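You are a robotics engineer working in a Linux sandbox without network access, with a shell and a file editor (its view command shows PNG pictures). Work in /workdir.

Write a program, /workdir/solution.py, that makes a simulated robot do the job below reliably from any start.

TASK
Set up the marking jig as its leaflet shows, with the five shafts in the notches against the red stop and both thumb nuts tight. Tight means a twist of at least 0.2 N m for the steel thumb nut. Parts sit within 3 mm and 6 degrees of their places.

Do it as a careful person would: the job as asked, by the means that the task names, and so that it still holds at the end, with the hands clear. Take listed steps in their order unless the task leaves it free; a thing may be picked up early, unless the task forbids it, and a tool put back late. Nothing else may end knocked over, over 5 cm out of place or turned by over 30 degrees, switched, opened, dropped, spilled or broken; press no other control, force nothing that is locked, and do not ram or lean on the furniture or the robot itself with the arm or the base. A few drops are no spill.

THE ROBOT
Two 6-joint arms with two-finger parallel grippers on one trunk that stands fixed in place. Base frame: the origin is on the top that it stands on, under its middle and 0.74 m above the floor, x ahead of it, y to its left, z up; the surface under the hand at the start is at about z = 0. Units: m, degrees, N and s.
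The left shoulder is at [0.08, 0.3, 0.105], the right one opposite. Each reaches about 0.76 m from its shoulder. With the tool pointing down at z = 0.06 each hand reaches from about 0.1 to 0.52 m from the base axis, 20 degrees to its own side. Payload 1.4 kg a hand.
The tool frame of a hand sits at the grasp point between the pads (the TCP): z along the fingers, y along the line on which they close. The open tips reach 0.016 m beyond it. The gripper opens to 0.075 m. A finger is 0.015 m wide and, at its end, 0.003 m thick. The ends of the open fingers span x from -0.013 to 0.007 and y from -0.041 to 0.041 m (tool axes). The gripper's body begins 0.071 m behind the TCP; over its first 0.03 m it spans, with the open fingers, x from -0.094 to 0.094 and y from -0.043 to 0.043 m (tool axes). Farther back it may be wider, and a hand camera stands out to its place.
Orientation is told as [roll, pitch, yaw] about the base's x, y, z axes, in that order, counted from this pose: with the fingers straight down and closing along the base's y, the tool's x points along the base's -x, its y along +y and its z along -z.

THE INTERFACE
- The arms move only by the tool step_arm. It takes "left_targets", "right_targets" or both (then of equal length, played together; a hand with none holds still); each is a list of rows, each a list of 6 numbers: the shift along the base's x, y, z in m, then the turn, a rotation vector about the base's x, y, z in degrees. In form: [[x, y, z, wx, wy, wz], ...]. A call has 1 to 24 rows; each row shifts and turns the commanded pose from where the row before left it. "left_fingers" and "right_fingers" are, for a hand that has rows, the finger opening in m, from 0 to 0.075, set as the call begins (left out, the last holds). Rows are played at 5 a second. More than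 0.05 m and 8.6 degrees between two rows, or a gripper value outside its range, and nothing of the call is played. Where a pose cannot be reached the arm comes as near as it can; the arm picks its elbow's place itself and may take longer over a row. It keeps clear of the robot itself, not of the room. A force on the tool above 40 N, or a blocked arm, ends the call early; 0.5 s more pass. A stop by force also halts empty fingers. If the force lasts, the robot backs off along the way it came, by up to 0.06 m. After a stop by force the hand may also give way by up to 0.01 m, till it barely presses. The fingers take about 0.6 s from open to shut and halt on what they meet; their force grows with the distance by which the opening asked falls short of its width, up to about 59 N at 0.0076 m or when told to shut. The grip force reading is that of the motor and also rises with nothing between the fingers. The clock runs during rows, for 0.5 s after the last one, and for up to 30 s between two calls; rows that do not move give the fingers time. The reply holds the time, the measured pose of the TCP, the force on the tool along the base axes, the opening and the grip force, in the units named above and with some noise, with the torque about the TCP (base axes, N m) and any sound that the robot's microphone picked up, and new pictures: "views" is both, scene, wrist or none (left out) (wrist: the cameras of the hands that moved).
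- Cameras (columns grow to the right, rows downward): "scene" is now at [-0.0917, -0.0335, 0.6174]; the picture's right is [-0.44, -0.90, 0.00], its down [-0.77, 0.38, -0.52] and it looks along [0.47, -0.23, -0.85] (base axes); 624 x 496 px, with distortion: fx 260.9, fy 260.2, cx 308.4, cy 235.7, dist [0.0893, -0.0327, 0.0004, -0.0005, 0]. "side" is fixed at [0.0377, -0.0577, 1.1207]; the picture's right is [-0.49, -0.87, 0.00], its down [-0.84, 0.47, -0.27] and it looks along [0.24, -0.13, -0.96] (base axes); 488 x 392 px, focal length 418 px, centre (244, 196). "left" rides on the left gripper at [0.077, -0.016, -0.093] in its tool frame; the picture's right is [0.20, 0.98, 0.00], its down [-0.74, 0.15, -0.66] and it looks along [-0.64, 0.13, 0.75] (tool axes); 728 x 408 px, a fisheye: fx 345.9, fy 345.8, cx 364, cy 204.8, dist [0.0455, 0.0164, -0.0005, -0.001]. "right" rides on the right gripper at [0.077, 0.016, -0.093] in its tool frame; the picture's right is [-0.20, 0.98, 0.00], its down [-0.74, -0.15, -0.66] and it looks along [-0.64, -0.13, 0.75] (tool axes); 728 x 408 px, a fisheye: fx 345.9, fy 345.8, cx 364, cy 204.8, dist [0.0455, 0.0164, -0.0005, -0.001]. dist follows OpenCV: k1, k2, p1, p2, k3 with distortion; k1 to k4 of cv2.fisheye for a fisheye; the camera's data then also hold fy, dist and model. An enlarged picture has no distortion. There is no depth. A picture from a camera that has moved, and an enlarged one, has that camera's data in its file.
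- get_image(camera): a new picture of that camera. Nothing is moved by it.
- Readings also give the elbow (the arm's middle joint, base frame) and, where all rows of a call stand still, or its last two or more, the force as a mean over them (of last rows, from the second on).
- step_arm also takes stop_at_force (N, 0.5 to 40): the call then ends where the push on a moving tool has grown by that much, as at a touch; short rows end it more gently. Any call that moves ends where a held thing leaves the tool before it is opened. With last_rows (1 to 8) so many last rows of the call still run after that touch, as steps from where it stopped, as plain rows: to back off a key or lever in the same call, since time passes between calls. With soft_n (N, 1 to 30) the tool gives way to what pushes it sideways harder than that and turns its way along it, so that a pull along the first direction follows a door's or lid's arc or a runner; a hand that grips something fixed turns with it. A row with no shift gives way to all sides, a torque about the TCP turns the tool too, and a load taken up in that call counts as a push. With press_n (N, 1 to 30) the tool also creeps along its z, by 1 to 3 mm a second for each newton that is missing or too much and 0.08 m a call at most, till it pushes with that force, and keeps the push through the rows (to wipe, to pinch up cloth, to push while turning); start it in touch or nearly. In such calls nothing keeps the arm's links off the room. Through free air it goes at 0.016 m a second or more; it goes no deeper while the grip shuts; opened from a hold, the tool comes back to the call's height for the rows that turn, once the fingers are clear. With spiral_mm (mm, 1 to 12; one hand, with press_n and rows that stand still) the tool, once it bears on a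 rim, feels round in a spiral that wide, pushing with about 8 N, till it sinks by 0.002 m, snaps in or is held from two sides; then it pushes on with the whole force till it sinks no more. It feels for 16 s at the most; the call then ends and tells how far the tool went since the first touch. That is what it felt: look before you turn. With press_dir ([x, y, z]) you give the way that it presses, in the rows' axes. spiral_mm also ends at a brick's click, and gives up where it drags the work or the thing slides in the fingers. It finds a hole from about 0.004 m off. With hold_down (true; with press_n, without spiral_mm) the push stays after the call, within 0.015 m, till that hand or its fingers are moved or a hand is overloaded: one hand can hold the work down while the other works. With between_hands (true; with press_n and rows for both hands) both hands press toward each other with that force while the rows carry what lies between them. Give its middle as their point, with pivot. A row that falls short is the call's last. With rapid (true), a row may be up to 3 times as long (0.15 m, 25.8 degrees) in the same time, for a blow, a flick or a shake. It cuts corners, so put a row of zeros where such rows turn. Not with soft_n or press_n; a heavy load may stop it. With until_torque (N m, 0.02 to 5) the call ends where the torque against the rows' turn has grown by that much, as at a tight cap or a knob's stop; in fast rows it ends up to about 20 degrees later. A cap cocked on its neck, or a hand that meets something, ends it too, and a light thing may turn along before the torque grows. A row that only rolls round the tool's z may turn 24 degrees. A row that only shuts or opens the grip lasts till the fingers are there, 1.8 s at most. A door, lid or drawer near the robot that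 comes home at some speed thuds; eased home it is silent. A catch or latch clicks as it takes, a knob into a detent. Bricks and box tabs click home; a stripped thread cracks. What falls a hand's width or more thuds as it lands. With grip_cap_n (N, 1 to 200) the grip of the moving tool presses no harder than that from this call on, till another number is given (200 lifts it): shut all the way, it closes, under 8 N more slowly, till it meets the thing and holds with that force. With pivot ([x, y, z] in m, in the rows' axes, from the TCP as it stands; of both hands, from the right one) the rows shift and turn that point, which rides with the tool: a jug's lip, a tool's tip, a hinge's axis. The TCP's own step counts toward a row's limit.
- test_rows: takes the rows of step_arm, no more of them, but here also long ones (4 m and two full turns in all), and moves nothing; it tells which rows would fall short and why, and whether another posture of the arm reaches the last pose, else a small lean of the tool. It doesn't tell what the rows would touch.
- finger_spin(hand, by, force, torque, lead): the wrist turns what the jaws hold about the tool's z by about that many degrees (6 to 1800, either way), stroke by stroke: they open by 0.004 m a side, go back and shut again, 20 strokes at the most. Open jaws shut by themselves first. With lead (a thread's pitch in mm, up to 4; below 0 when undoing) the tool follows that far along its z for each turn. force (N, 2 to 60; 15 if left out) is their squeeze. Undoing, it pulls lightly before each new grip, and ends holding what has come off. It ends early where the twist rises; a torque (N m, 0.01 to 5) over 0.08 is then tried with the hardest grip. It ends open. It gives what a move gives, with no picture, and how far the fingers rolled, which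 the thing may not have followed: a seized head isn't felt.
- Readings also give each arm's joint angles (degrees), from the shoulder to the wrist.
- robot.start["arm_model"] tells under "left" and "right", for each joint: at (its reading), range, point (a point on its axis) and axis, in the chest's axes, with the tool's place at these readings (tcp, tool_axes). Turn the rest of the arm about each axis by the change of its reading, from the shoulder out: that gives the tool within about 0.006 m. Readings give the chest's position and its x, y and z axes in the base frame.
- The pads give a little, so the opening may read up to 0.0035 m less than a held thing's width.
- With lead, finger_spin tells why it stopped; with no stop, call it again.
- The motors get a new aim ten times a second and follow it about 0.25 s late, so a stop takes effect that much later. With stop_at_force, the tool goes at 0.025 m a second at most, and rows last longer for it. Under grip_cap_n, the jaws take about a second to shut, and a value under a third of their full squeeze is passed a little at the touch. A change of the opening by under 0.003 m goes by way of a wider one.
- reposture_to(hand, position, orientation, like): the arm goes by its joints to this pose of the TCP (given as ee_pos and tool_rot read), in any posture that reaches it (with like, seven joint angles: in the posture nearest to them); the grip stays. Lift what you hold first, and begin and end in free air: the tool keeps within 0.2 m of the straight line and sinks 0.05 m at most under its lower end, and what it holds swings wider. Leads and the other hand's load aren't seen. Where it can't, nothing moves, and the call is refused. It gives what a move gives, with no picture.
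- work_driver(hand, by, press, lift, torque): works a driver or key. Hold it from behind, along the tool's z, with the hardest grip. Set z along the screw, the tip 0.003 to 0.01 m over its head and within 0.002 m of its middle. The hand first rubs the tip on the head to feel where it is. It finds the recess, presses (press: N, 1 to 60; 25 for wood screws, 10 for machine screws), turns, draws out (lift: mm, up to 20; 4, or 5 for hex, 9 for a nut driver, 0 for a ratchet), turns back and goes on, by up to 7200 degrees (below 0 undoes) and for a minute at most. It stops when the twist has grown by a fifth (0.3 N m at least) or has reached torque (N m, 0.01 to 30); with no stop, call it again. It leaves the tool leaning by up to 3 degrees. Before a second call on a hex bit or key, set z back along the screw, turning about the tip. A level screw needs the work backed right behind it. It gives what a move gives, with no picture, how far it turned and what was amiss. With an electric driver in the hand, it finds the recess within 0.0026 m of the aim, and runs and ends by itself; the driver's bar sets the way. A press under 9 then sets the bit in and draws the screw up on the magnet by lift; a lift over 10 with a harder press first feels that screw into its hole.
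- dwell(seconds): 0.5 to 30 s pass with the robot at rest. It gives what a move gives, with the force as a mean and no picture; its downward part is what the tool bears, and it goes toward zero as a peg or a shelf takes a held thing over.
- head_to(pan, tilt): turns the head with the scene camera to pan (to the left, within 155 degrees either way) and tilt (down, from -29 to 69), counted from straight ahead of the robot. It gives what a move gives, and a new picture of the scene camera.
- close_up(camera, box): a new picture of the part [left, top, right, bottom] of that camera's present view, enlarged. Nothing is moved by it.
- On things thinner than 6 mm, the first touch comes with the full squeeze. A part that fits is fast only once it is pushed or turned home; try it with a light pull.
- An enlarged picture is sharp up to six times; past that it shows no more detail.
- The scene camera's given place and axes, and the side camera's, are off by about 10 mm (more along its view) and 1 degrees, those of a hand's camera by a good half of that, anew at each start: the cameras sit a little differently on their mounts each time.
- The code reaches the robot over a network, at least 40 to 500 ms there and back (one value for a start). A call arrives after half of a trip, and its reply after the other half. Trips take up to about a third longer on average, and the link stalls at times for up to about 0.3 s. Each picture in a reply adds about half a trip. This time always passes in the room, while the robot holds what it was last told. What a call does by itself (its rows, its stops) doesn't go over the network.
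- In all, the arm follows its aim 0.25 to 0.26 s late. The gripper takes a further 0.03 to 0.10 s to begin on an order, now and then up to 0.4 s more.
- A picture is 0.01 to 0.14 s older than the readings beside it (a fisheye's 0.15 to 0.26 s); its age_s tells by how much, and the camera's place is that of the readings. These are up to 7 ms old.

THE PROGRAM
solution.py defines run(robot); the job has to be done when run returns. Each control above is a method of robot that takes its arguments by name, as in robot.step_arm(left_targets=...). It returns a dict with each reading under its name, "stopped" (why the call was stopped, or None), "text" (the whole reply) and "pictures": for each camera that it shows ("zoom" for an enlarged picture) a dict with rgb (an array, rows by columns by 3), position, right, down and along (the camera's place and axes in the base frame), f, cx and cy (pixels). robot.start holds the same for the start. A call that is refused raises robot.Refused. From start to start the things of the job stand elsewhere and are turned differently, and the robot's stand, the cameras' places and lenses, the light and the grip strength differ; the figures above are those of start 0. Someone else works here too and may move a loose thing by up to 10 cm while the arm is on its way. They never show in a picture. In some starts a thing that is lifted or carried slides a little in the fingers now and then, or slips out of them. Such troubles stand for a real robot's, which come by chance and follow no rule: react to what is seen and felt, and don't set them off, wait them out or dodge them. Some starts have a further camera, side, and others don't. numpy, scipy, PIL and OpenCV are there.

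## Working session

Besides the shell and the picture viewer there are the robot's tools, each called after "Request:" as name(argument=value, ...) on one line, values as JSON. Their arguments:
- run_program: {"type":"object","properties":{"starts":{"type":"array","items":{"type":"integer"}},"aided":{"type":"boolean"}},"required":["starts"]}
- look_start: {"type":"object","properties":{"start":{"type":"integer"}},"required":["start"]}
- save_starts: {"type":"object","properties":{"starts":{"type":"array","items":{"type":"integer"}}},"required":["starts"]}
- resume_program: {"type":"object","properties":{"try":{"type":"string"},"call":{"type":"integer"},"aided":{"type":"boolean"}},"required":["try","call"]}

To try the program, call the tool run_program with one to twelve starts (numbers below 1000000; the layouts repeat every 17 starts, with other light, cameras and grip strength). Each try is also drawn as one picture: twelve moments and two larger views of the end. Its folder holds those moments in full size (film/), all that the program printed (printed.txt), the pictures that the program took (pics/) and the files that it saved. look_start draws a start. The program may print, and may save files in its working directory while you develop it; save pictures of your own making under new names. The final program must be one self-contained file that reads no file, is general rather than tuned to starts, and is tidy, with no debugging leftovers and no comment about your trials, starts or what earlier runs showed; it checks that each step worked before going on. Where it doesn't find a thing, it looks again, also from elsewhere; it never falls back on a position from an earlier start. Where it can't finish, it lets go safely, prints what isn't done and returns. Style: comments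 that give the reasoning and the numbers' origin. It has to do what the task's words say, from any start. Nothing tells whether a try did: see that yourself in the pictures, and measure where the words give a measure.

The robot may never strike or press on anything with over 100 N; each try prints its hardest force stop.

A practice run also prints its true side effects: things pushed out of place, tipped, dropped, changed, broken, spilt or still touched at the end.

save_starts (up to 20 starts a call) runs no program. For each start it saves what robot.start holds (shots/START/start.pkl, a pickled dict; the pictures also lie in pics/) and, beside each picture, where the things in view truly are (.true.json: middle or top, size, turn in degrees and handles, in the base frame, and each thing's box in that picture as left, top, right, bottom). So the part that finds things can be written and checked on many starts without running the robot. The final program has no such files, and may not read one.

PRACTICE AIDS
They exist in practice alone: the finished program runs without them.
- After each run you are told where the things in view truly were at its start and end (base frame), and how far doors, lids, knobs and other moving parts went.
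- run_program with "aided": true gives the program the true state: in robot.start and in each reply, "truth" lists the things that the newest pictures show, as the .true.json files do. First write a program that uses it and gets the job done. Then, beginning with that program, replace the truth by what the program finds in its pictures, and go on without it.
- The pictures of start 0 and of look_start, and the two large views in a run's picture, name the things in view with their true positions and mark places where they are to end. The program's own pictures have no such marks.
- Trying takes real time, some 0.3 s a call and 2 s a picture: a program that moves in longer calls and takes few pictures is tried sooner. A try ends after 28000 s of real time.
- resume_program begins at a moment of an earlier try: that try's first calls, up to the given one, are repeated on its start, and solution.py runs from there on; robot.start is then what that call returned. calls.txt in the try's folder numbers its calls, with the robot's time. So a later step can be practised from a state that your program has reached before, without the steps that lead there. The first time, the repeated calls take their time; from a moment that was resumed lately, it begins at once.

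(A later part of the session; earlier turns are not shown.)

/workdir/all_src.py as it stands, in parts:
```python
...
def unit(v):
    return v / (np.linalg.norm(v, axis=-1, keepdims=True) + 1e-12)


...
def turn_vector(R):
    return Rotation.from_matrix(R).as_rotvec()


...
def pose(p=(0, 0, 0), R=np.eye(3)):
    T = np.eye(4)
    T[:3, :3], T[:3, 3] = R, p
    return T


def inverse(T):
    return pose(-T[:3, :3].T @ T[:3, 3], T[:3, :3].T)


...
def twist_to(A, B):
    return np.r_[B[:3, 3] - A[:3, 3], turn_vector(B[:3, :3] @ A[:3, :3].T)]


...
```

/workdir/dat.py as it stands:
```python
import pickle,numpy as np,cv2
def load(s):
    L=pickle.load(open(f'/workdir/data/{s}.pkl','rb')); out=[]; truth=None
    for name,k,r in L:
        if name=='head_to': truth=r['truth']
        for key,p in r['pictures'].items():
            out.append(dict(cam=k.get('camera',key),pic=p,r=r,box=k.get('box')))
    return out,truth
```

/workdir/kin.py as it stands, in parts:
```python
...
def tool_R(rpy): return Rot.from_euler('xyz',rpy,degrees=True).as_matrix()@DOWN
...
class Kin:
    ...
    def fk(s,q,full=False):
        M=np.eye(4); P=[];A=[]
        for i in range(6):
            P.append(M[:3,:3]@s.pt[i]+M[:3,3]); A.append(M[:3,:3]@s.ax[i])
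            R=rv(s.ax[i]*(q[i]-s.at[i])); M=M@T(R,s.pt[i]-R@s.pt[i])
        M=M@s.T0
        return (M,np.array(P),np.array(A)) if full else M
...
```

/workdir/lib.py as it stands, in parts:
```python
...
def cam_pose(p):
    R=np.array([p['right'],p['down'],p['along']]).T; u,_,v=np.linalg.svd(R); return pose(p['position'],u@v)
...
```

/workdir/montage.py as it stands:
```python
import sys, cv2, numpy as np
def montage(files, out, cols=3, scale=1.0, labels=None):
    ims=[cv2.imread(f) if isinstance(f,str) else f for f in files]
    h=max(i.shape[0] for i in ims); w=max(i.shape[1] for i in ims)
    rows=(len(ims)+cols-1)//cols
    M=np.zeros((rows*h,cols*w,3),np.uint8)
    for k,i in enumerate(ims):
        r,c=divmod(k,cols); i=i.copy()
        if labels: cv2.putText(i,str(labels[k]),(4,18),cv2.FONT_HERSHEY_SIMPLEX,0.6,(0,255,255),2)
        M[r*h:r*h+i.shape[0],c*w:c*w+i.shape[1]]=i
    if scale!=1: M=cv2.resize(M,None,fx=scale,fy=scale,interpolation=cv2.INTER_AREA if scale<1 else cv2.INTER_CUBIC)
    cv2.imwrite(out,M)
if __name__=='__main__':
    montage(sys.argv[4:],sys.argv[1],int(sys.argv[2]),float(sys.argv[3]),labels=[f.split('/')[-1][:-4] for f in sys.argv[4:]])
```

View /workdir/v/b.png

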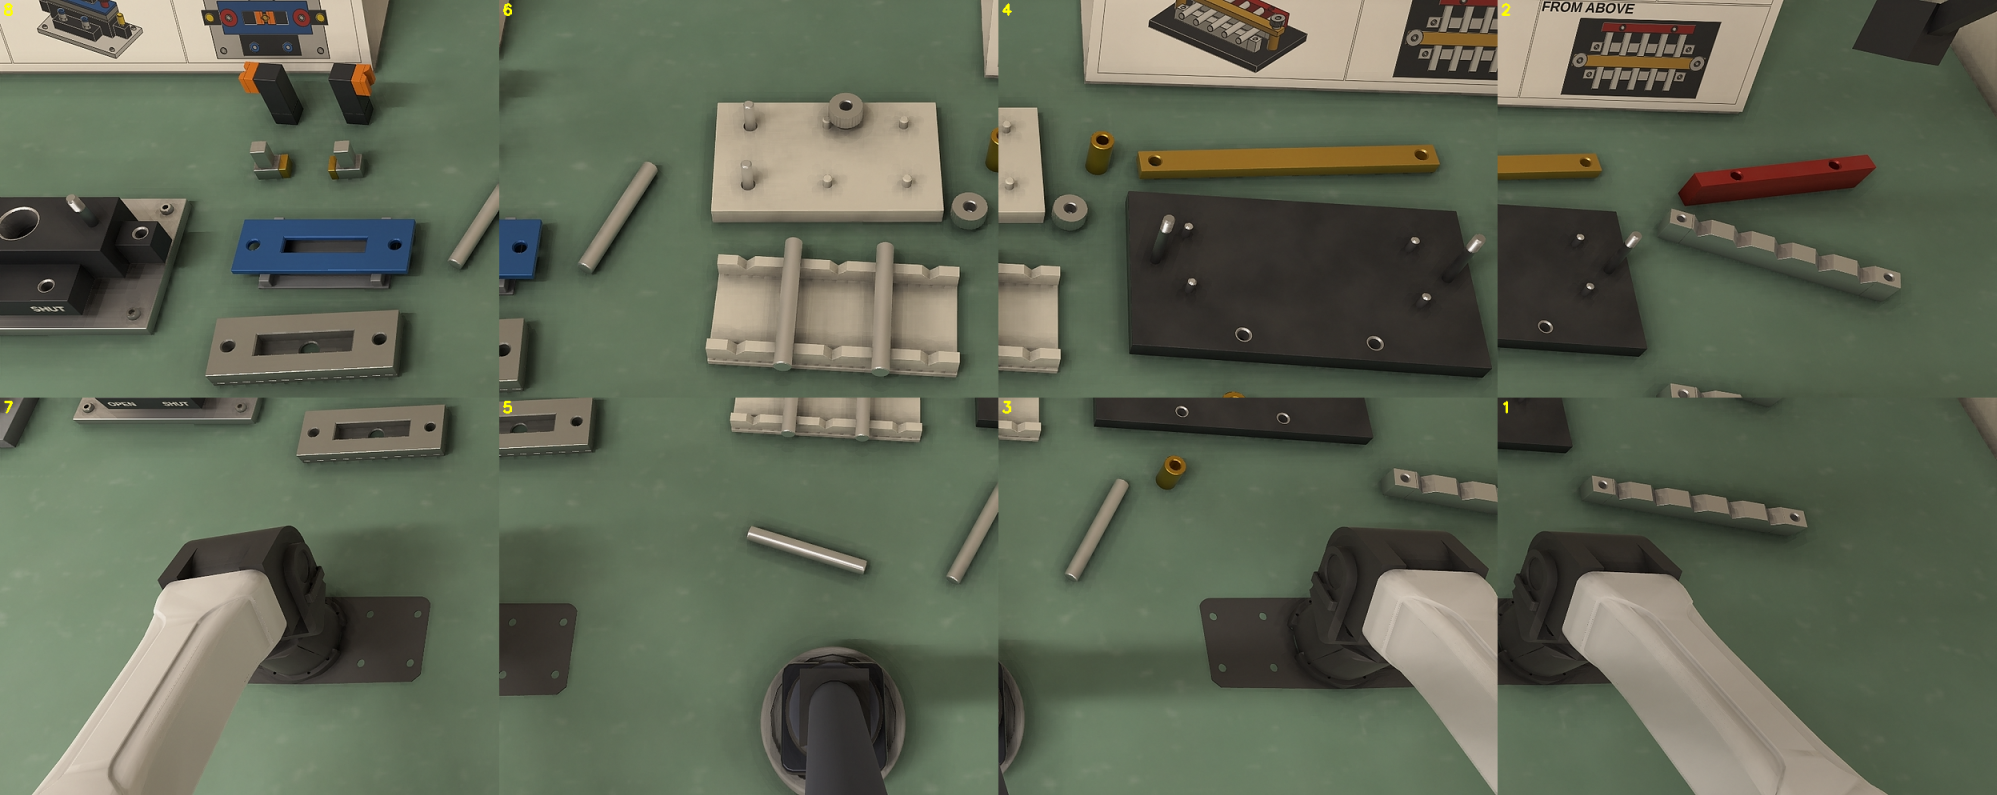

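View /workdir/v/a.png

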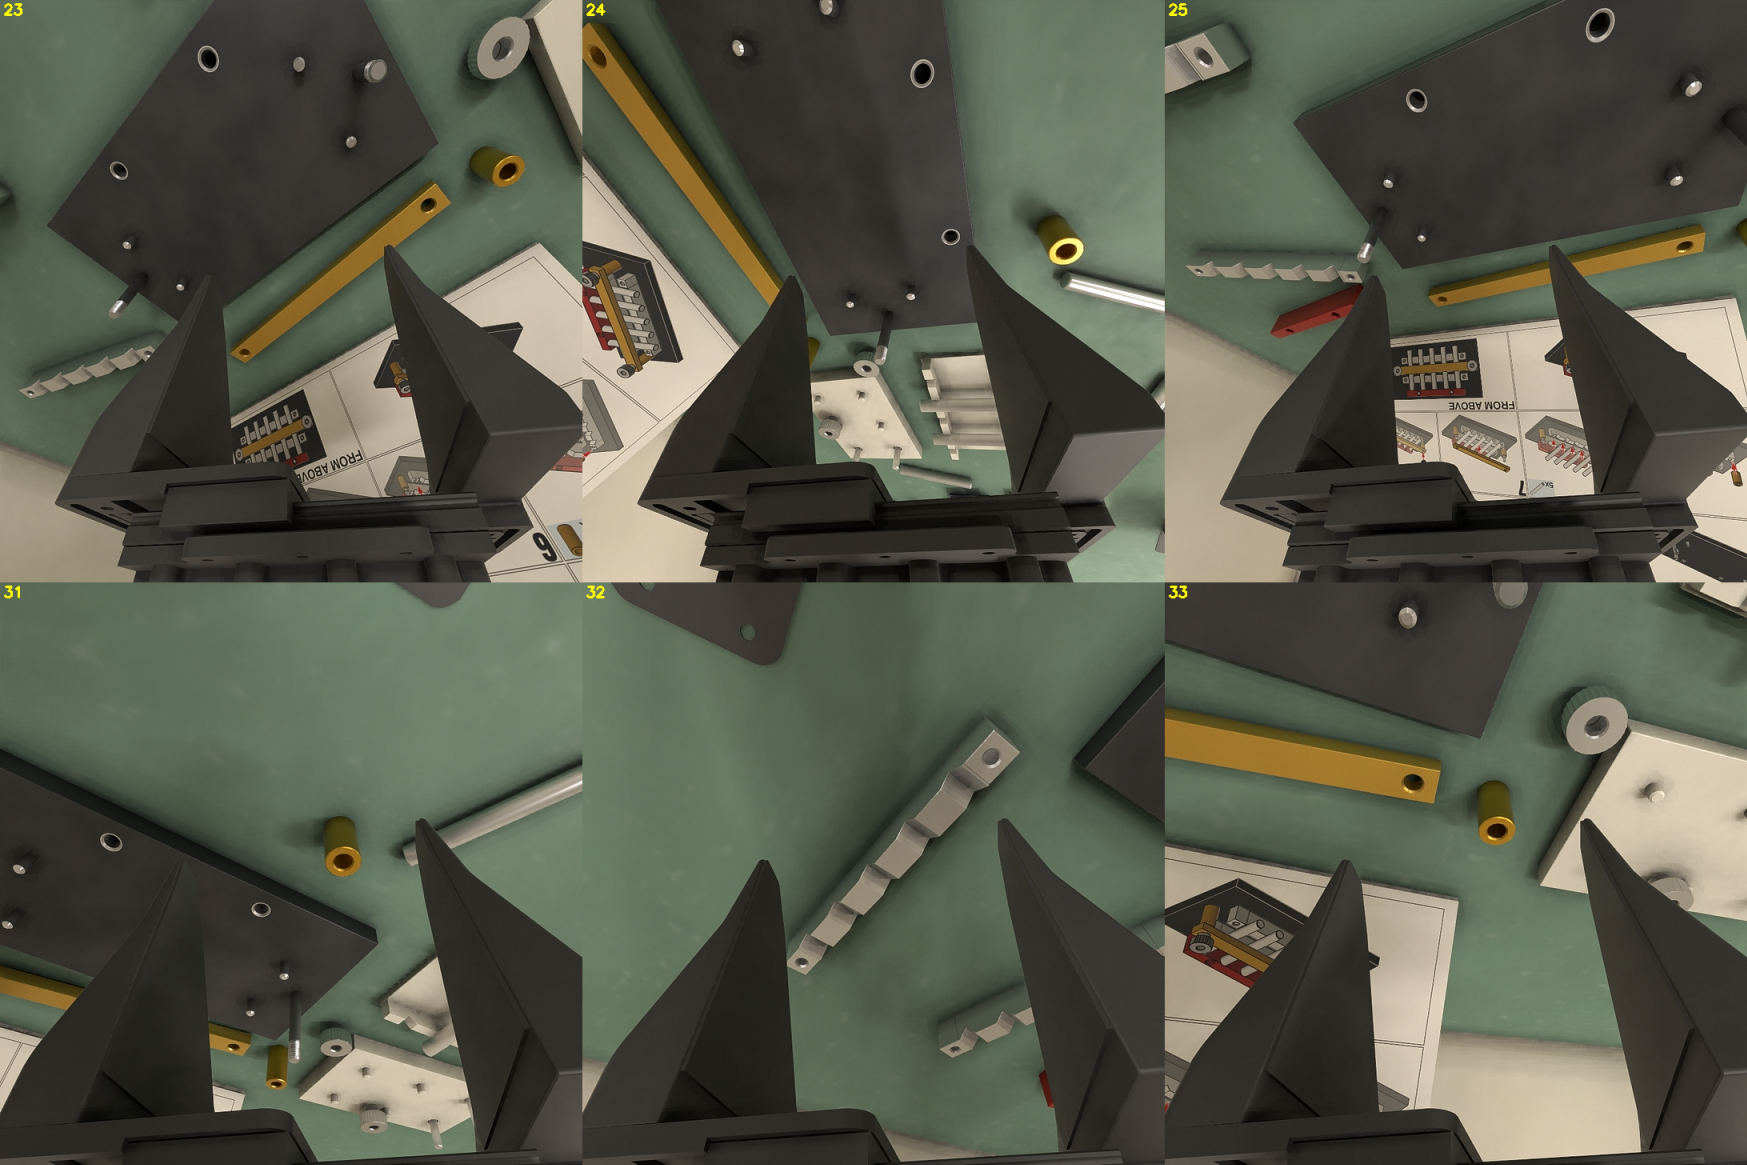

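```bash
cd /workdir; cat > t5.py <<'E'
import dat,cv2,numpy as np
from montage import montage
V,t=dat.load(0)
ims=[]
for h in ('left','right'):
    L=[v for v in V if v['cam']==h][-3:]
    for v in L:
        im=v['pic']['rgb'][:,:,::-1]; im=np.clip(255*(im/130.)**0.7,0,255).astype('u1')
        ims.append(im[230:]); print(v['r'][h+'_grip_width'])
montage(ims,'v/a.png',3,0.9)
import pickle
m=pickle.load(open('shots/0/start.pkl','rb'))['arm_model']
for h in m:
    for k,v in m[h].items(): print(h,k,v)
E
python t5.py
```

```text
0.075
0.0399
0.012
0.075
0.0399
0.012
left at [0.43, 25.49, 0.0, 78.17, 78.74, 89.57, 0.38]
left range [[-148.0, 173.0], [-88.0, 118.0], [0.0, 0.0], [2.0, 175.0], [-88.0, 88.0], [2.0, 178.0], [-118.0, 118.0]]
left point [[0.06, 0.3, -0.0409], [0.08, 0.2998, 0.0], [0.08, 0.2998, 0.0], [0.1936, 0.299, 0.2383], [0.4458, 0.2971, 0.2388], [0.4822, 0.2968, 0.1632], [0.4412, 0.2969, 0.1296]]
left axis [[0.0, 0.0, -1.0], [0.0075, 1.0, 0.0], [0.0, 0.0, 0.0], [0.0075, 1.0, 0.0], [0.0075, 1.0, 0.0], [0.9991, -0.0075, -0.0419], [0.042, 0.0071, 0.9991]]
left slides [False, False, False, False, False, False, False]
left tcp [0.3918, 0.296, 0.0005]
left tool_axes [[-0.9991, 0.0008, 0.042], [0.0005, 1.0, -0.0072], [-0.042, -0.0071, -0.9991]]
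right at [0.33, 26.45, 0.0, 74.02, 80.81, 89.73, 0.47]
right range [[-148.0, 173.0], [-88.0, 118.0], [0.0, 0.0], [2.0, 175.0], [-88.0, 88.0], [2.0, 178.0], [-118.0, 118.0]]
right point [[0.06, -0.3, -0.0409], [0.08, -0.2999, 0.0], [0.08, -0.2999, 0.0], [0.1976, -0.2992, 0.2364], [0.4494, -0.2977, 0.2509], [0.4872, -0.2975, 0.176], [0.447, -0.2976, 0.1416]]
right axis [[0.0, 0.0, 1.0], [-0.0058, 1.0, 0.0], [0.0, 0.0, 0.0], [-0.0058, 1.0, 0.0], [-0.0058, 1.0, 0.0], [-0.9997, -0.0058, 0.0223], [-0.0223, 0.0045, -0.9997]]
right slides [False, False, False, False, False, False, False]
right tcp [0.4, -0.2969, 0.0117]
right tool_axes [[-0.9998, 0.0025, 0.0223], [0.0026, 1.0, 0.0045], [-0.0223, 0.0045, -0.9997]]
```

View /workdir/v/a.png

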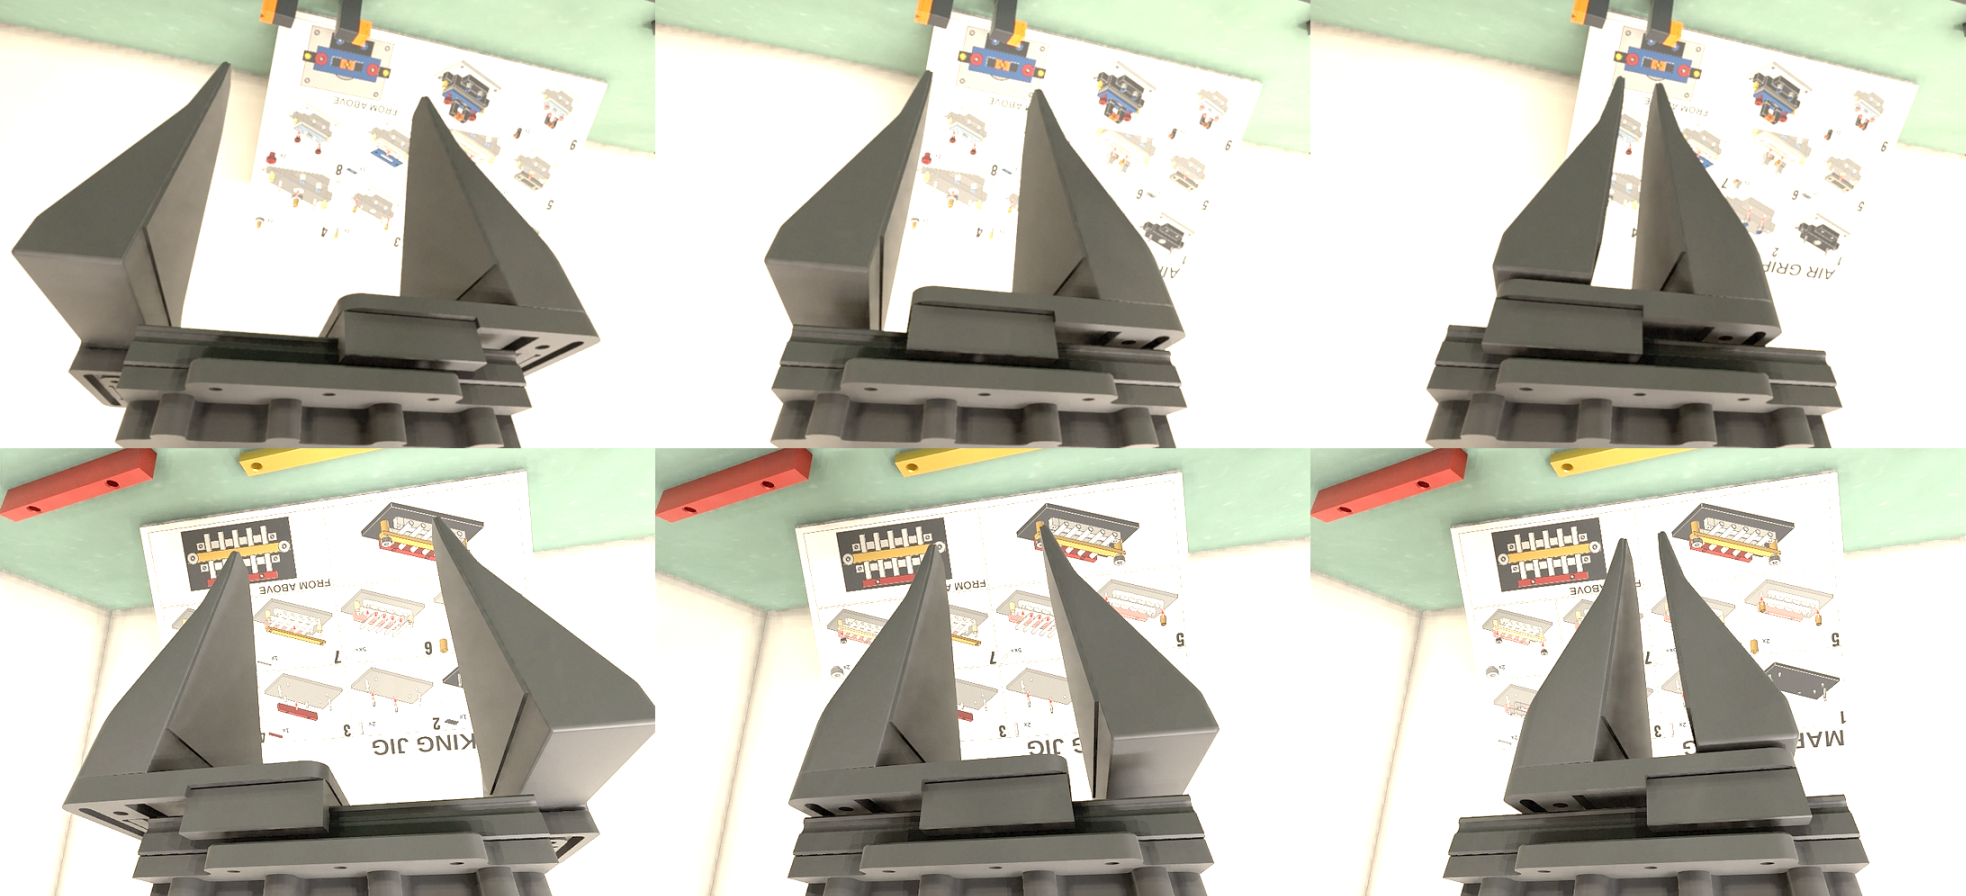

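```bash
cd /workdir; cat > t6.py <<'E'
import dat,cv2,numpy as np
from lib import *
from kin import tool_R
V,t=dat.load(0)
h='right'
L=[v for v in V if v['cam']==h][-3:]
P={'Rtip':[(437,517),(1046,527),(1663,532)],'Rknee':[(470,568),(1076,577),(1689,582)],'Rsh':[(637,683),(1202,691),(1780,693)],'Rbo':[None,(1218,727),(1797,734)],'Rbi':[(540,728),(1113,737),(1700,743)],
'Ltip':[(234,552),(935,545),(1624,540)],'Lknee':[(205,590),(908,592),(1605,588)],'Lsh':[(107,720),(822,717),(1527,712)],'Lbo':[(78,777),(803,768),(1517,765)],'Lbi':[(147,771),(880,768),(1595,763)],'Lcar':[(64,805),(790,803),(1505,800)],
'Rcar':[(598,830),(1203,815),None]}
for k,ps in P.items():
    A=np.zeros((3,3));b=np.zeros(3)
    for i,(v,p) in enumerate(zip(L,ps)):
        if p is None: continue
        u=np.array([(p[0]-655.2*i)/.9,(p[1]-448)/.9+230]); pic=v['pic']; r=v['r']
        M=inverse(pose(r[h+'_ee_pos'],tool_R(r[h+'_tool_rot'])))@cam_pose(pic)
        d=unit(M[:3,:3]@np.r_[(u-[pic['cx'],pic['cy']])/pic['f'],1]); o=M[:3,3]-Y*(1 if k[0]=='R' else -1)*r[h+'_grip_width']/2
        Q=np.eye(3)-np.outer(d,d); A+=Q;b+=Q@o
    print(k,(np.linalg.solve(A,b)*1e3).round(1))
print(M.round(4))
for s in (0,1,2):
  V,t=dat.load(s)
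  for h in ('left','right'):
    for v in [v for v in V if v['cam']==h][::6][:2]:
        r=v['r'];pic=v['pic']
        M=inverse(pose(r[h+'_ee_pos'],tool_R(r[h+'_tool_rot'])))@cam_pose(pic); print(s,h,(M[:3,3]*1e3).round(2),np.degrees(turn_vector(M[:3,:3])).round(2),pic['cx'],pic['cy'],pic['f'],v['box'])
print(r['left_ee_pos'],r['left_tool_rot'],r['left_joint angles'],pic['position'],pic['right'])
E
python t6.py
cat > t7.py <<'E'
import dat,cv2,numpy as np
from montage import montage
ims=[]
for s in (0,5,9):
  V,t=dat.load(s)
  for v in [v for v in V if v['cam']=='right'][-2:]:
        im=v['pic']['rgb'][:,:,::-1]; im=np.clip(255*(im/130.)**0.7,0,255).astype('u1')
        ims.append(cv2.resize(im[280:440,260:500],None,fx=4,fy=4,interpolation=cv2.INTER_CUBIC))
montage(ims,'v/a.png',2,0.8)
E
python t7.py
```

```text
Rtip [ 2.8  3.7 14.7]
Rknee [-7.5 10.5 -3.9]
Rsh [  6.2  25.2 -56.5]
Rbo [  4.5  26.  -63.4]
Rbi [ -2.1   7.  -60.8]
Ltip [ 5.6  1.3 10.5]
Lknee [  5.4  -4.9 -11.8]
Lsh [  1.4 -23.4 -50.9]
Lbo [  4.9 -20.5 -65. ]
Lbi [  5.2  -2.6 -65.8]
Lcar [  2.6 -22.6 -70.4]
Rcar [-98.2  46.5 -57.6]
[[-2.033e-01 -7.382e-01 -6.433e-01  7.790e-02]
 [ 9.791e-01 -1.539e-01 -1.328e-01  1.520e-02]
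 [-9.000e-04 -6.568e-01  7.540e-01 -9.280e-02]
 [ 0.000e+00  0.000e+00  0.000e+00  1.000e+00]]
0 left [ 77.41 -15.23 -92.68] [-34.25 -27.94  74.68] 363.9 365.3 378.8 [114, 0, 614, 408]
0 left [ 78.22 -15.69 -92.87] [-34.33 -27.94  74.65] 363.9 365.3 378.8 [114, 0, 614, 408]
0 right [ 76.66  15.39 -93.15] [-29.48 -36.09  96.84] 363.9 365.3 378.8 [114, 0, 614, 408]
0 right [ 77.78  15.46 -92.72] [-29.57 -36.13  96.89] 363.9 365.3 378.8 [114, 0, 614, 408]
1 left [ 77.03 -15.52 -92.97] [-34.23 -27.9   74.68] 363.9 365.3 378.8 [114, 0, 614, 408]
1 left [ 76.6  -16.06 -93.07] [-34.28 -27.86  74.7 ] 363.9 365.3 378.8 [114, 0, 614, 408]
1 right [ 77.01  14.73 -93.33] [-29.36 -36.16  96.8 ] 363.9 365.3 378.8 [114, 0, 614, 408]
1 right [ 77.35  15.21 -93.27] [-29.58 -36.11  96.87] 363.9 365.3 378.8 [114, 0, 614, 408]
2 left [ 78.44 -15.17 -93.81] [-34.41 -27.98  74.58] 363.9 365.3 378.8 [114, 0, 614, 408]
2 left [ 77.81 -15.63 -93.14] [-34.34 -27.85  74.7 ] 363.9 365.3 378.8 [114, 0, 614, 408]
2 right [ 76.69  16.19 -92.78] [-29.48 -36.32  96.76] 363.9 365.3 378.8 [114, 0, 614, 408]
2 right [ 76.72  16.09 -92.79] [-29.46 -36.3   96.84] 363.9 365.3 378.8 [114, 0, 614, 408]
[0.2485, 0.2976, 0.5089] [-179.7, -70.2, 179.6] [6.3, -54.1, 0.0, 101.9, 22.3, 95.9, -2.0] [ 0.3053 -0.0772  0.2283] [0.4771 0.877  0.0574]
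```

View /workdir/v/a.png

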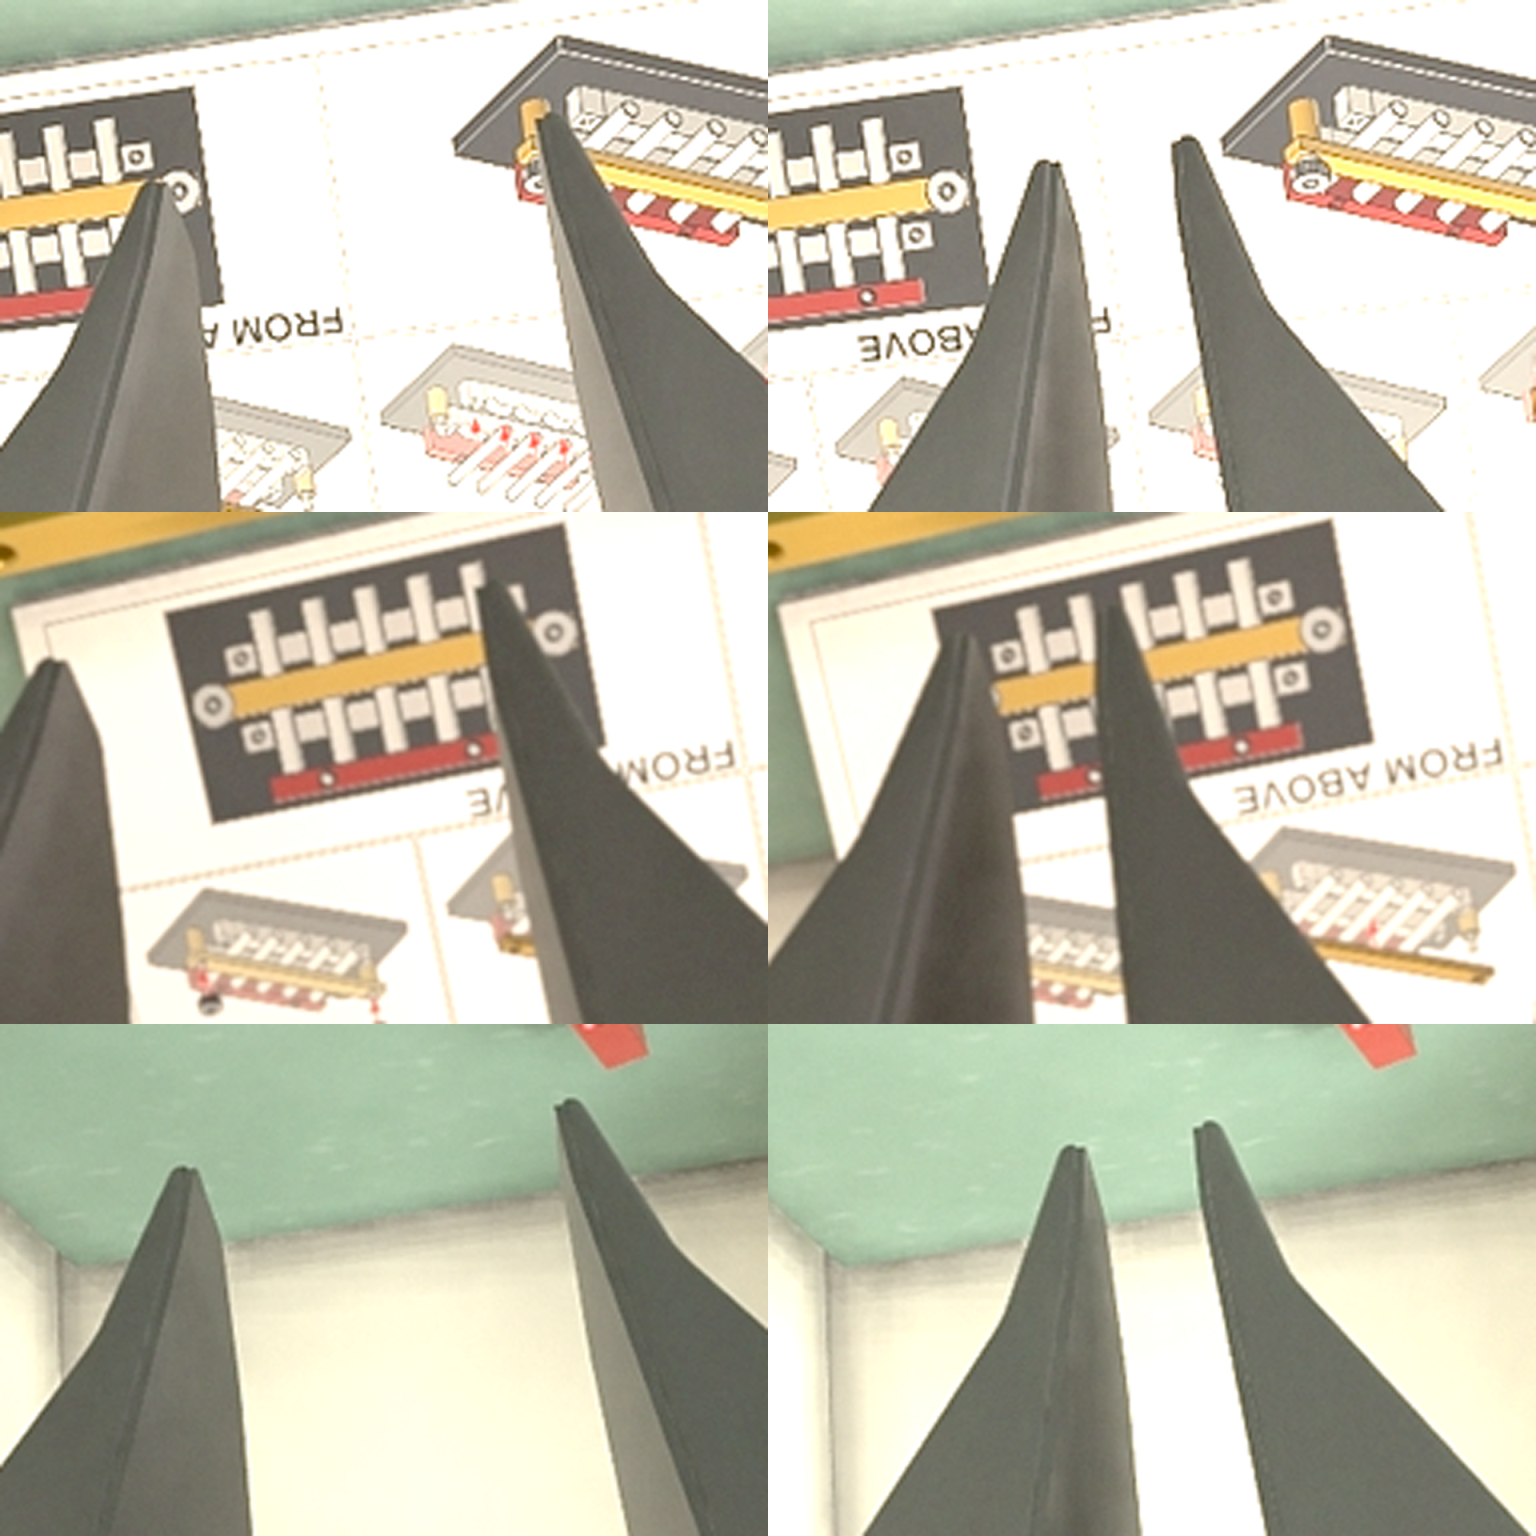

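```bash
cd /workdir; cat > t6.py <<'E'
import dat,cv2,numpy as np
from lib import *
from kin import tool_R,Kin,J
import pickle
np.set_printoptions(suppress=True,linewidth=200)
A={'left':[],'right':[]}
for s in range(17):
  V,t=dat.load(s); m=pickle.load(open(f'shots/{s}/start.pkl','rb'))
  for h in ('left','right'):
    k=Kin(m['arm_model'][h])
    for v in [v for v in V if v['cam']==h][-3:]:
        r=v['r'];pic=v['pic']
        E=pose(r[h+'_ee_pos'],tool_R(r[h+'_tool_rot']))
        M=inverse(E)@cam_pose(pic); A[h].append(np.r_[M[:3,3]*1e3,np.degrees(turn_vector(M[:3,:3]))])
        if s<2: print(s,h,r[h+'_ee_pos'],r[h+'_tool_rot'],pic['position'],A[h][-1].round(2),(twist_to(E,k.fk(np.radians(r[h+'_joint angles'])[J]))*[1e3,1e3,1e3,57,57,57]).round(2))
    E=pose(m[h+'_ee_pos'],tool_R(m[h+'_tool_rot'])); M=inverse(E)@cam_pose(m['pictures'][h])
    if s<4: print('start',h,(M[:3,3]*1e3).round(2),np.degrees(turn_vector(M[:3,:3])).round(2),m['pictures'][h]['f'],m['pictures'][h]['cx'],m['pictures'][h]['cy'],m['pictures'][h]['dist'])
for h in A:
    a=np.array(A[h]).reshape(17,3,6); print(h,a.mean((0,1)).round(2),a.std(0).round(2))
E
python t6.py
```

```text
0 left [0.3193, 0.3016, 0.1823] [0.2, -29.7, -0.1] [0.2064 0.2852 0.2251] [ 76.84 -16.27 -93.16 -34.41 -27.87  74.78] [ 0.03  0.02  0.2  -0.02  0.    0.04]
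0 left [0.3192, 0.3014, 0.182] [0.2, -29.6, -0.1] [0.2063 0.2851 0.2249] [ 76.95 -16.17 -93.11 -34.43 -27.93  74.81] [-0.17  0.51 -0.06  0.06  0.01  0.09]
0 left [0.3192, 0.3012, 0.182] [-0.1, -29.6, 0.0] [0.2062 0.2849 0.2249] [ 77.06 -16.46 -93.09 -34.44 -27.92  74.78] [-0.16 -0.   -0.06 -0.02  0.    0.04]
start left [ 76.58 -16.25 -93.36] [-34.36 -27.9   74.78] 345.9 364.0 204.8 [ 0.0455  0.0164 -0.0005 -0.001 ]
0 right [0.3126, -0.2972, 0.1841] [0.1, -28.7, 0.1] [ 0.1997 -0.2824  0.2281] [ 77.88  15.16 -92.77 -29.53 -36.22  96.9 ] [-0.44  0.08 -0.25 -0.02 -0.    0.01]
0 right [0.3123, -0.2971, 0.1836] [0.1, -28.6, 0.1] [ 0.1995 -0.2823  0.2278] [ 77.86  15.16 -92.76 -29.56 -36.23  96.86] [-0.43 -0.02 -0.31 -0.02 -0.    0.01]
0 right [0.3123, -0.297, 0.1836] [0.1, -28.6, 0.2] [ 0.1995 -0.2822  0.2278] [ 77.83  15.36 -92.75 -29.51 -36.29  96.91] [-0.44  0.31 -0.31 -0.02 -0.    0.01]
start right [ 77.15  15.55 -92.69] [-29.49 -36.24  96.88] 345.9 364.0 204.8 [ 0.0455  0.0164 -0.0005 -0.001 ]
1 left [0.3191, 0.2988, 0.1828] [0.2, -29.9, -0.2] [0.206  0.2826 0.2249] [ 77.01 -16.27 -92.9  -34.25 -27.84  74.74] [ 0.07  0.38  0.12 -0.05 -0.01 -0.01]
1 left [0.319, 0.2988, 0.1827] [0.1, -29.8, -0.1] [0.206  0.2824 0.225 ] [ 77.01 -16.44 -92.88 -34.39 -27.86  74.7 ] [ 0.17  0.3   0.22 -0.02 -0.11  0.03]
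1 left [0.319, 0.2992, 0.1826] [0.1, -29.8, -0.2] [0.2059 0.2831 0.225 ] [ 77.02 -16.33 -93.   -34.41 -27.8   74.68] [-0.13  0.43 -0.25  0.03 -0.01  0.14]
start left [ 76.47 -16.9  -93.52] [-34.33 -27.81  74.7 ] 345.9 364.0 204.8 [ 0.0455  0.0164 -0.0005 -0.001 ]
1 right [0.3165, -0.3001, 0.18] [0.4, -29.7, -0.5] [ 0.2027 -0.2844  0.2227] [ 77.81  15.36 -93.43 -29.38 -36.13  96.86] [-0.41  0.02 -0.03 -0.03  0.11 -0.05]
1 right [0.3159, -0.2999, 0.1799] [0.3, -29.8, -0.3] [ 0.2021 -0.2846  0.2221] [ 77.85  15.19 -93.14 -29.46 -36.11  96.81] [-0.31  0.11 -0.12 -0.04  0.01  0.07]
1 right [0.3162, -0.2999, 0.18] [0.2, -29.7, -0.3] [ 0.2025 -0.2846  0.2223] [ 77.87  15.03 -93.06 -29.53 -36.08  96.85] [-0.14  0.19 -0.05  0.1   0.01  0.03]
start right [ 77.4   15.28 -92.87] [-29.53 -36.16  96.78] 345.9 364.0 204.8 [ 0.0455  0.0164 -0.0005 -0.001 ]
start left [ 77.34 -15.23 -93.31] [-34.19 -27.93  74.66] 345.9 364.0 204.8 [ 0.0455  0.0164 -0.0005 -0.001 ]
start right [ 76.78  16.01 -93.28] [-29.46 -36.25  96.8 ] 345.9 364.0 204.8 [ 0.0455  0.0164 -0.0005 -0.001 ]
start left [ 78.27 -15.95 -93.18] [-34.26 -28.03  74.73] 345.9 364.0 204.8 [ 0.0455  0.0164 -0.0005 -0.001 ]
start right [ 77.99  16.85 -92.71] [-29.37 -36.32  96.81] 345.9 364.0 204.8 [ 0.0455  0.0164 -0.0005 -0.001 ]
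left [ 77.3  -15.84 -93.04 -34.33 -27.95  74.7 ] [[0.52 0.46 0.34 0.06 0.06 0.06]
 [0.45 0.49 0.38 0.06 0.06 0.05]
 [0.47 0.5  0.35 0.06 0.07 0.05]]
right [ 77.4   15.94 -92.8  -29.47 -36.25  96.82] [[0.33 0.62 0.28 0.07 0.06 0.05]
 [0.4  0.61 0.24 0.07 0.06 0.05]
 [0.38 0.68 0.23 0.06 0.08 0.06]]
```

```bash
cd /workdir; cat > t7.py <<'E'
import dat,cv2,numpy as np
from montage import montage
ims=[]
V,t=dat.load(9)
for v in [v for v in V if v['cam']=='right'][-3:]:
    rgb=v['pic']['rgb']; im=rgb[:,:,::-1]; g=cv2.resize(rgb[:,:,1],None,fx=4,fy=4,interpolation=cv2.INTER_CUBIC)
    m=(g<68).astype('u1'); m[:280*4]=0; m=cv2.morphologyEx(m,cv2.MORPH_CLOSE,np.ones((5,5)))
    c=max(cv2.findContours(m,cv2.RETR_EXTERNAL,cv2.CHAIN_APPROX_NONE)[0],key=len)
    p=(cv2.approxPolyDP(c,3.2,True)[:,0]+.5)/4-.5
    print(v['r']['right_grip_width'],[(i,*map(float,q.round(1))) for i,q in enumerate(p) if q[1]<660])
    im=np.clip(255*(im/130.)**0.7,0,255).astype('u1')
    im=cv2.resize(im,None,fx=2,fy=2)
    for i,q in enumerate(p):
        q=tuple(int(2*a+.5) for a in q); cv2.circle(im,q,2,(0,0,255),-1); cv2.putText(im,str(i),q,0,0.5,(255,0,0),1)
    ims.append(im[560:1340])
montage(ims,'v/a.png',1,0.8)
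E
python t7.py
```

```text
0.0749 [(0, 727.4, 488.4), (1, 725.9, 487.9), (2, 700.6, 457.1), (3, 559.4, 358.4), (4, 533.6, 339.1), (5, 526.1, 329.9), (6, 543.9, 326.6), (7, 546.1, 324.1), (8, 547.4, 324.4), (9, 546.4, 325.9), (10, 547.6, 327.1), (11, 546.6, 312.1), (12, 513.6, 317.1), (13, 508.4, 311.6), (14, 508.4, 309.6), (15, 520.9, 279.6), (16, 507.4, 279.6), (17, 509.4, 280.9), (18, 509.4, 282.6), (19, 507.9, 284.1), (20, 504.1, 283.4), (21, 501.4, 286.6), (22, 502.4, 288.6), (23, 499.6, 291.1), (24, 497.1, 290.4), (25, 497.1, 293.4), (26, 495.9, 294.6), (27, 496.6, 296.6), (28, 491.6, 293.4), (29, 484.1, 296.1), (30, 483.4, 309.4), (31, 482.1, 309.6), (32, 481.6, 307.1), (33, 479.9, 306.6), (34, 481.9, 311.4), (35, 480.6, 316.6), (36, 481.6, 318.9), (37, 477.6, 319.9), (38, 473.9, 318.9), (39, 470.1, 322.4), (40, 464.9, 322.4), (41, 453.9, 325.6), (42, 451.1, 325.1), (43, 449.4, 326.9), (44, 443.9, 326.9), (45, 438.1, 328.1), (46, 434.9, 330.4), (47, 426.9, 331.4), (48, 424.9, 333.4), (49, 415.6, 334.1), (50, 404.1, 337.4), (51, 407.9, 338.6), (52, 419.4, 338.1), (53, 455.6, 332.6), (54, 466.4, 332.9), (55, 467.1, 334.1), (56, 473.1, 333.6), (57, 478.1, 335.1), (58, 480.4, 331.9), (59, 482.4, 332.9), (60, 482.4, 334.1), (61, 480.9, 334.6), (62, 482.9, 335.1), (63, 484.1, 330.9), (64, 485.6, 330.9), (65, 497.9, 391.6), (66, 536.9, 558.6), (67, 538.9, 572.1), (68, 538.1, 578.4), (69, 393.4, 588.6), (70, 375.9, 548.9), (71, 370.6, 544.6), (72, 358.6, 541.4), (73, 348.1, 541.1), (74, 299.9, 545.4), (75, 290.4, 405.9), (76, 285.4, 355.4), (77, 287.4, 355.6), (78, 287.6, 354.6), (79, 284.6, 353.4), (80, 275.9, 333.6), (81, 270.1, 331.6), (82, 267.9, 332.6), (83, 263.6, 338.1), (84, 257.6, 350.4), (85, 235.4, 387.4), (86, 149.9, 487.1), (87, 140.1, 500.1), (88, 131.1, 516.1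), (89, 94.4, 592.4), (90, 99.6, 596.9), (91, 175.1, 636.9), (92, 177.1, 641.9), (153, 649.6, 635.6), (154, 649.6, 634.4), (155, 644.4, 632.6), (156, 637.4, 633.1), (157, 637.1, 631.9), (158, 636.1, 633.1), (159, 630.4, 633.1), (160, 629.4, 631.9), (161, 628.1, 633.4), (162, 616.9, 633.9), (163, 616.1, 630.9), (164, 663.9, 628.9), (165, 664.4, 631.1), (166, 645.9, 648.9), (167, 665.4, 630.6), (168, 653.4, 606.1), (169, 650.9, 596.6), (170, 678.9, 561.4), (171, 656.4, 589.1), (172, 652.6, 591.6), (173, 651.1, 591.4), (174, 651.6, 589.1), (175, 650.4, 587.4), (176, 647.1, 587.1), (177, 647.6, 583.9), (178, 650.6, 584.4), (179, 650.1, 581.9), (180, 648.9, 581.4), (181, 651.1, 573.1), (182, 650.1, 569.4), (183, 653.4, 566.6), (184, 653.9, 564.4), (185, 655.4, 564.4), (186, 655.1, 562.4), (187, 658.6, 560.9), (188, 658.1, 557.4), (189, 661.4, 557.1), (190, 660.1, 553.4), (191, 664.4, 553.1), (192, 663.1, 552.6), (193, 663.4, 549.1), (194, 665.4, 548.4), (195, 665.9, 550.4), (196, 668.1, 549.4), (197, 668.4, 547.6), (198, 670.9, 546.9), (199, 670.9, 543.6), (200, 672.1, 542.6), (201, 669.1, 543.6), (202, 669.9, 541.4), (203, 673.6, 540.1), (204, 675.6, 541.6), (205, 678.1, 539.4), (206, 679.9, 539.4), (207, 678.6, 543.4), (208, 680.6, 544.4), (209, 681.4, 542.9), (210, 680.1, 540.9), (211, 682.6, 538.9), (212, 682.6, 536.9), (213, 687.4, 536.1), (214, 688.4, 534.9), (215, 681.9, 535.6), (216, 680.1, 531.1), (217, 681.4, 530.9), (218, 681.9, 532.4), (219, 683.6, 531.4), (220, 684.6, 533.4), (221, 686.6, 531.1), (222, 689.1, 532.4), (223, 689.6, 530.1), (224, 687.1, 529.9), (225, 687.1, 528.6), (226, 685.6, 528.1), (227, 686.1, 526.1), (228, 687.9, 526.6), (229, 687.6, 528.4), (230, 688.6, 527.4), (231, 691.6, 527.9), (232, 692.1, 530.1), (233, 693.4, 528.4), (234, 693.4, 524.4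), (235, 695.4, 524.1), (236, 696.1, 522.1), (237, 694.4, 520.9), (238, 694.4, 519.1), (239, 695.6, 518.9), (240, 696.6, 520.4), (241, 698.4, 518.9), (242, 700.4, 519.4), (243, 697.6, 517.4), (244, 697.6, 514.4), (245, 700.4, 514.1), (246, 702.4, 517.6), (247, 709.9, 518.4), (248, 711.6, 517.4), (249, 711.1, 516.4), (250, 708.6, 517.9), (251, 706.6, 515.4), (252, 708.1, 511.1), (253, 713.9, 512.6), (254, 714.1, 511.6), (255, 711.4, 511.1), (256, 713.4, 508.4), (257, 712.9, 506.4), (258, 716.6, 505.4), (259, 719.4, 506.9), (260, 718.4, 513.1), (261, 706.4, 526.6), (262, 705.9, 528.9), (263, 722.9, 507.9), (264, 720.1, 508.9), (265, 719.1, 504.6), (266, 721.4, 504.4), (267, 723.9, 506.9), (268, 726.6, 503.6), (269, 726.1, 501.9), (270, 727.4, 501.6), (271, 727.4, 500.1), (272, 620.1, 508.6), (273, 614.4, 508.9), (274, 614.1, 507.4), (275, 727.4, 497.1)]
0.04 [(0, 519.6, 279.6), (1, 505.4, 279.6), (2, 502.1, 281.9), (3, 503.1, 284.6), (4, 500.4, 285.9), (5, 500.1, 288.6), (6, 498.9, 288.6), (7, 497.9, 286.6), (8, 497.6, 288.9), (9, 495.9, 287.9), (10, 493.4, 291.9), (11, 490.9, 291.9), (12, 492.1, 292.6), (13, 491.4, 294.4), (14, 487.9, 294.4), (15, 487.6, 295.9), (16, 489.6, 296.9), (17, 489.1, 299.6), (18, 484.9, 300.6), (19, 484.4, 302.1), (20, 481.6, 300.6), (21, 482.6, 306.6), (22, 479.6, 312.6), (23, 481.1, 314.6), (24, 479.4, 315.1), (25, 477.9, 313.6), (26, 475.6, 314.9), (27, 478.4, 316.4), (28, 478.1, 317.6), (29, 467.9, 320.1), (30, 459.1, 320.4), (31, 457.9, 323.9), (32, 453.9, 322.9), (33, 440.6, 303.6), (34, 436.4, 303.1), (35, 432.6, 305.6), (36, 434.6, 320.9), (37, 433.9, 327.6), (38, 431.9, 329.6), (39, 424.1, 332.1), (40, 421.1, 331.1), (41, 416.9, 333.4), (42, 406.6, 334.9), (43, 405.4, 337.1), (44, 412.4, 337.9), (45, 417.4, 336.1), (46, 425.4, 336.1), (47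, 426.9, 334.6), (48, 434.9, 334.1), (49, 436.4, 335.4), (50, 445.1, 387.1), (51, 486.1, 581.4), (52, 469.9, 583.1), (53, 468.9, 582.1), (54, 466.9, 558.9), (55, 463.9, 542.9), (56, 461.6, 538.4), (57, 454.4, 534.6), (58, 437.4, 533.1), (59, 348.6, 541.4), (60, 346.1, 540.4), (61, 335.1, 399.9), (62, 328.9, 347.4), (63, 320.9, 324.6), (64, 314.9, 324.1), (65, 312.6, 326.1), (66, 300.4, 352.6), (67, 288.6, 354.1), (68, 289.1, 356.9), (69, 295.4, 356.9), (70, 295.9, 355.6), (71, 297.9, 355.6), (72, 298.4, 357.4), (73, 287.9, 379.6), (74, 214.1, 479.4), (75, 203.4, 496.1), (76, 195.9, 512.9), (77, 170.1, 584.9), (78, 170.4, 588.9), (79, 188.9, 601.6), (80, 185.6, 604.6), (81, 184.9, 607.6), (82, 185.9, 613.1), (83, 184.9, 616.1), (84, 181.1, 619.6), (85, 175.1, 636.6), (86, 175.1, 638.9), (87, 177.1, 641.9), (140, 604.9, 659.1), (141, 619.4, 641.1), (142, 609.1, 618.6), (143, 609.9, 615.6), (144, 608.9, 610.9), (145, 601.1, 593.1), (146, 595.9, 585.1), (147, 595.1, 578.9), (148, 592.9, 573.4), (149, 624.9, 507.1), (150, 623.9, 502.1), (151, 605.1, 469.1), (152, 476.6, 355.1), (153, 468.6, 346.4), (154, 461.6, 334.9), (155, 461.9, 332.9), (156, 468.1, 333.4), (157, 476.4, 331.6), (158, 479.1, 333.1), (159, 479.1, 331.4), (160, 490.9, 332.4), (161, 508.4, 329.6), (162, 511.6, 327.6), (163, 516.9, 327.6), (164, 517.1, 328.9), (165, 528.9, 327.4), (166, 532.9, 324.9), (167, 547.6, 324.9), (168, 546.9, 311.1), (169, 545.6, 309.6), (170, 505.6, 316.4)]
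0.0119 [(0, 399.6, 310.6), (1, 396.6, 310.1), (2, 392.6, 312.6), (3, 394.9, 336.6), (4, 433.9, 533.1), (5, 401.1, 536.9), (6, 384.9, 537.4), (7, 372.9, 404.9), (8, 365.1, 342.4), (9, 358.6, 318.6), (10, 352.1, 318.1), (11, 331.9, 373.6), (12, 267.9, 472.9), (13, 260.1, 486.1), (14, 254.1, 499.6), (15, 233.1, 582.4), (16, 233.9, 584.9), (17, 246.9, 596.1), (18, 248.1, 598.6), (19, 187.4, 603.1), (20, 185.9, 604.4), (21, 185.9, 613.4), (22, 184.1, 617.4), (23, 181.1, 619.9), (24, 175.1, 636.9), (25, 177.1, 642.1), (134, 604.9, 658.6), (135, 610.1, 652.4), (136, 607.1, 653.9), (137, 593.6, 648.4), (138, 586.9, 647.9), (139, 584.1, 644.9), (140, 582.4, 644.6), (141, 583.4, 643.1), (142, 615.9, 641.1), (143, 619.1, 641.9), (144, 608.9, 618.4), (145, 609.6, 615.6), (146, 556.9, 618.4), (147, 556.6, 615.9), (148, 606.4, 612.4), (149, 608.1, 612.4), (150, 608.9, 613.9), (151, 608.6, 610.4), (152, 601.1, 593.4), (153, 598.9, 591.4), (154, 595.6, 584.9), (155, 593.9, 575.9), (156, 588.4, 574.9), (157, 553.4, 576.9), (158, 543.4, 547.6), (159, 540.9, 544.6), (160, 537.1, 532.9), (161, 538.4, 532.6), (162, 539.9, 536.9), (163, 542.9, 523.9), (164, 542.9, 521.1), (165, 540.9, 521.6), (166, 541.6, 517.4), (167, 519.1, 517.4), (168, 519.4, 516.1), (169, 538.9, 514.1), (170, 541.6, 512.6), (171, 543.6, 512.6), (172, 544.9, 514.4), (173, 544.9, 509.9), (174, 531.9, 476.9), (175, 424.4, 359.9)]
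```

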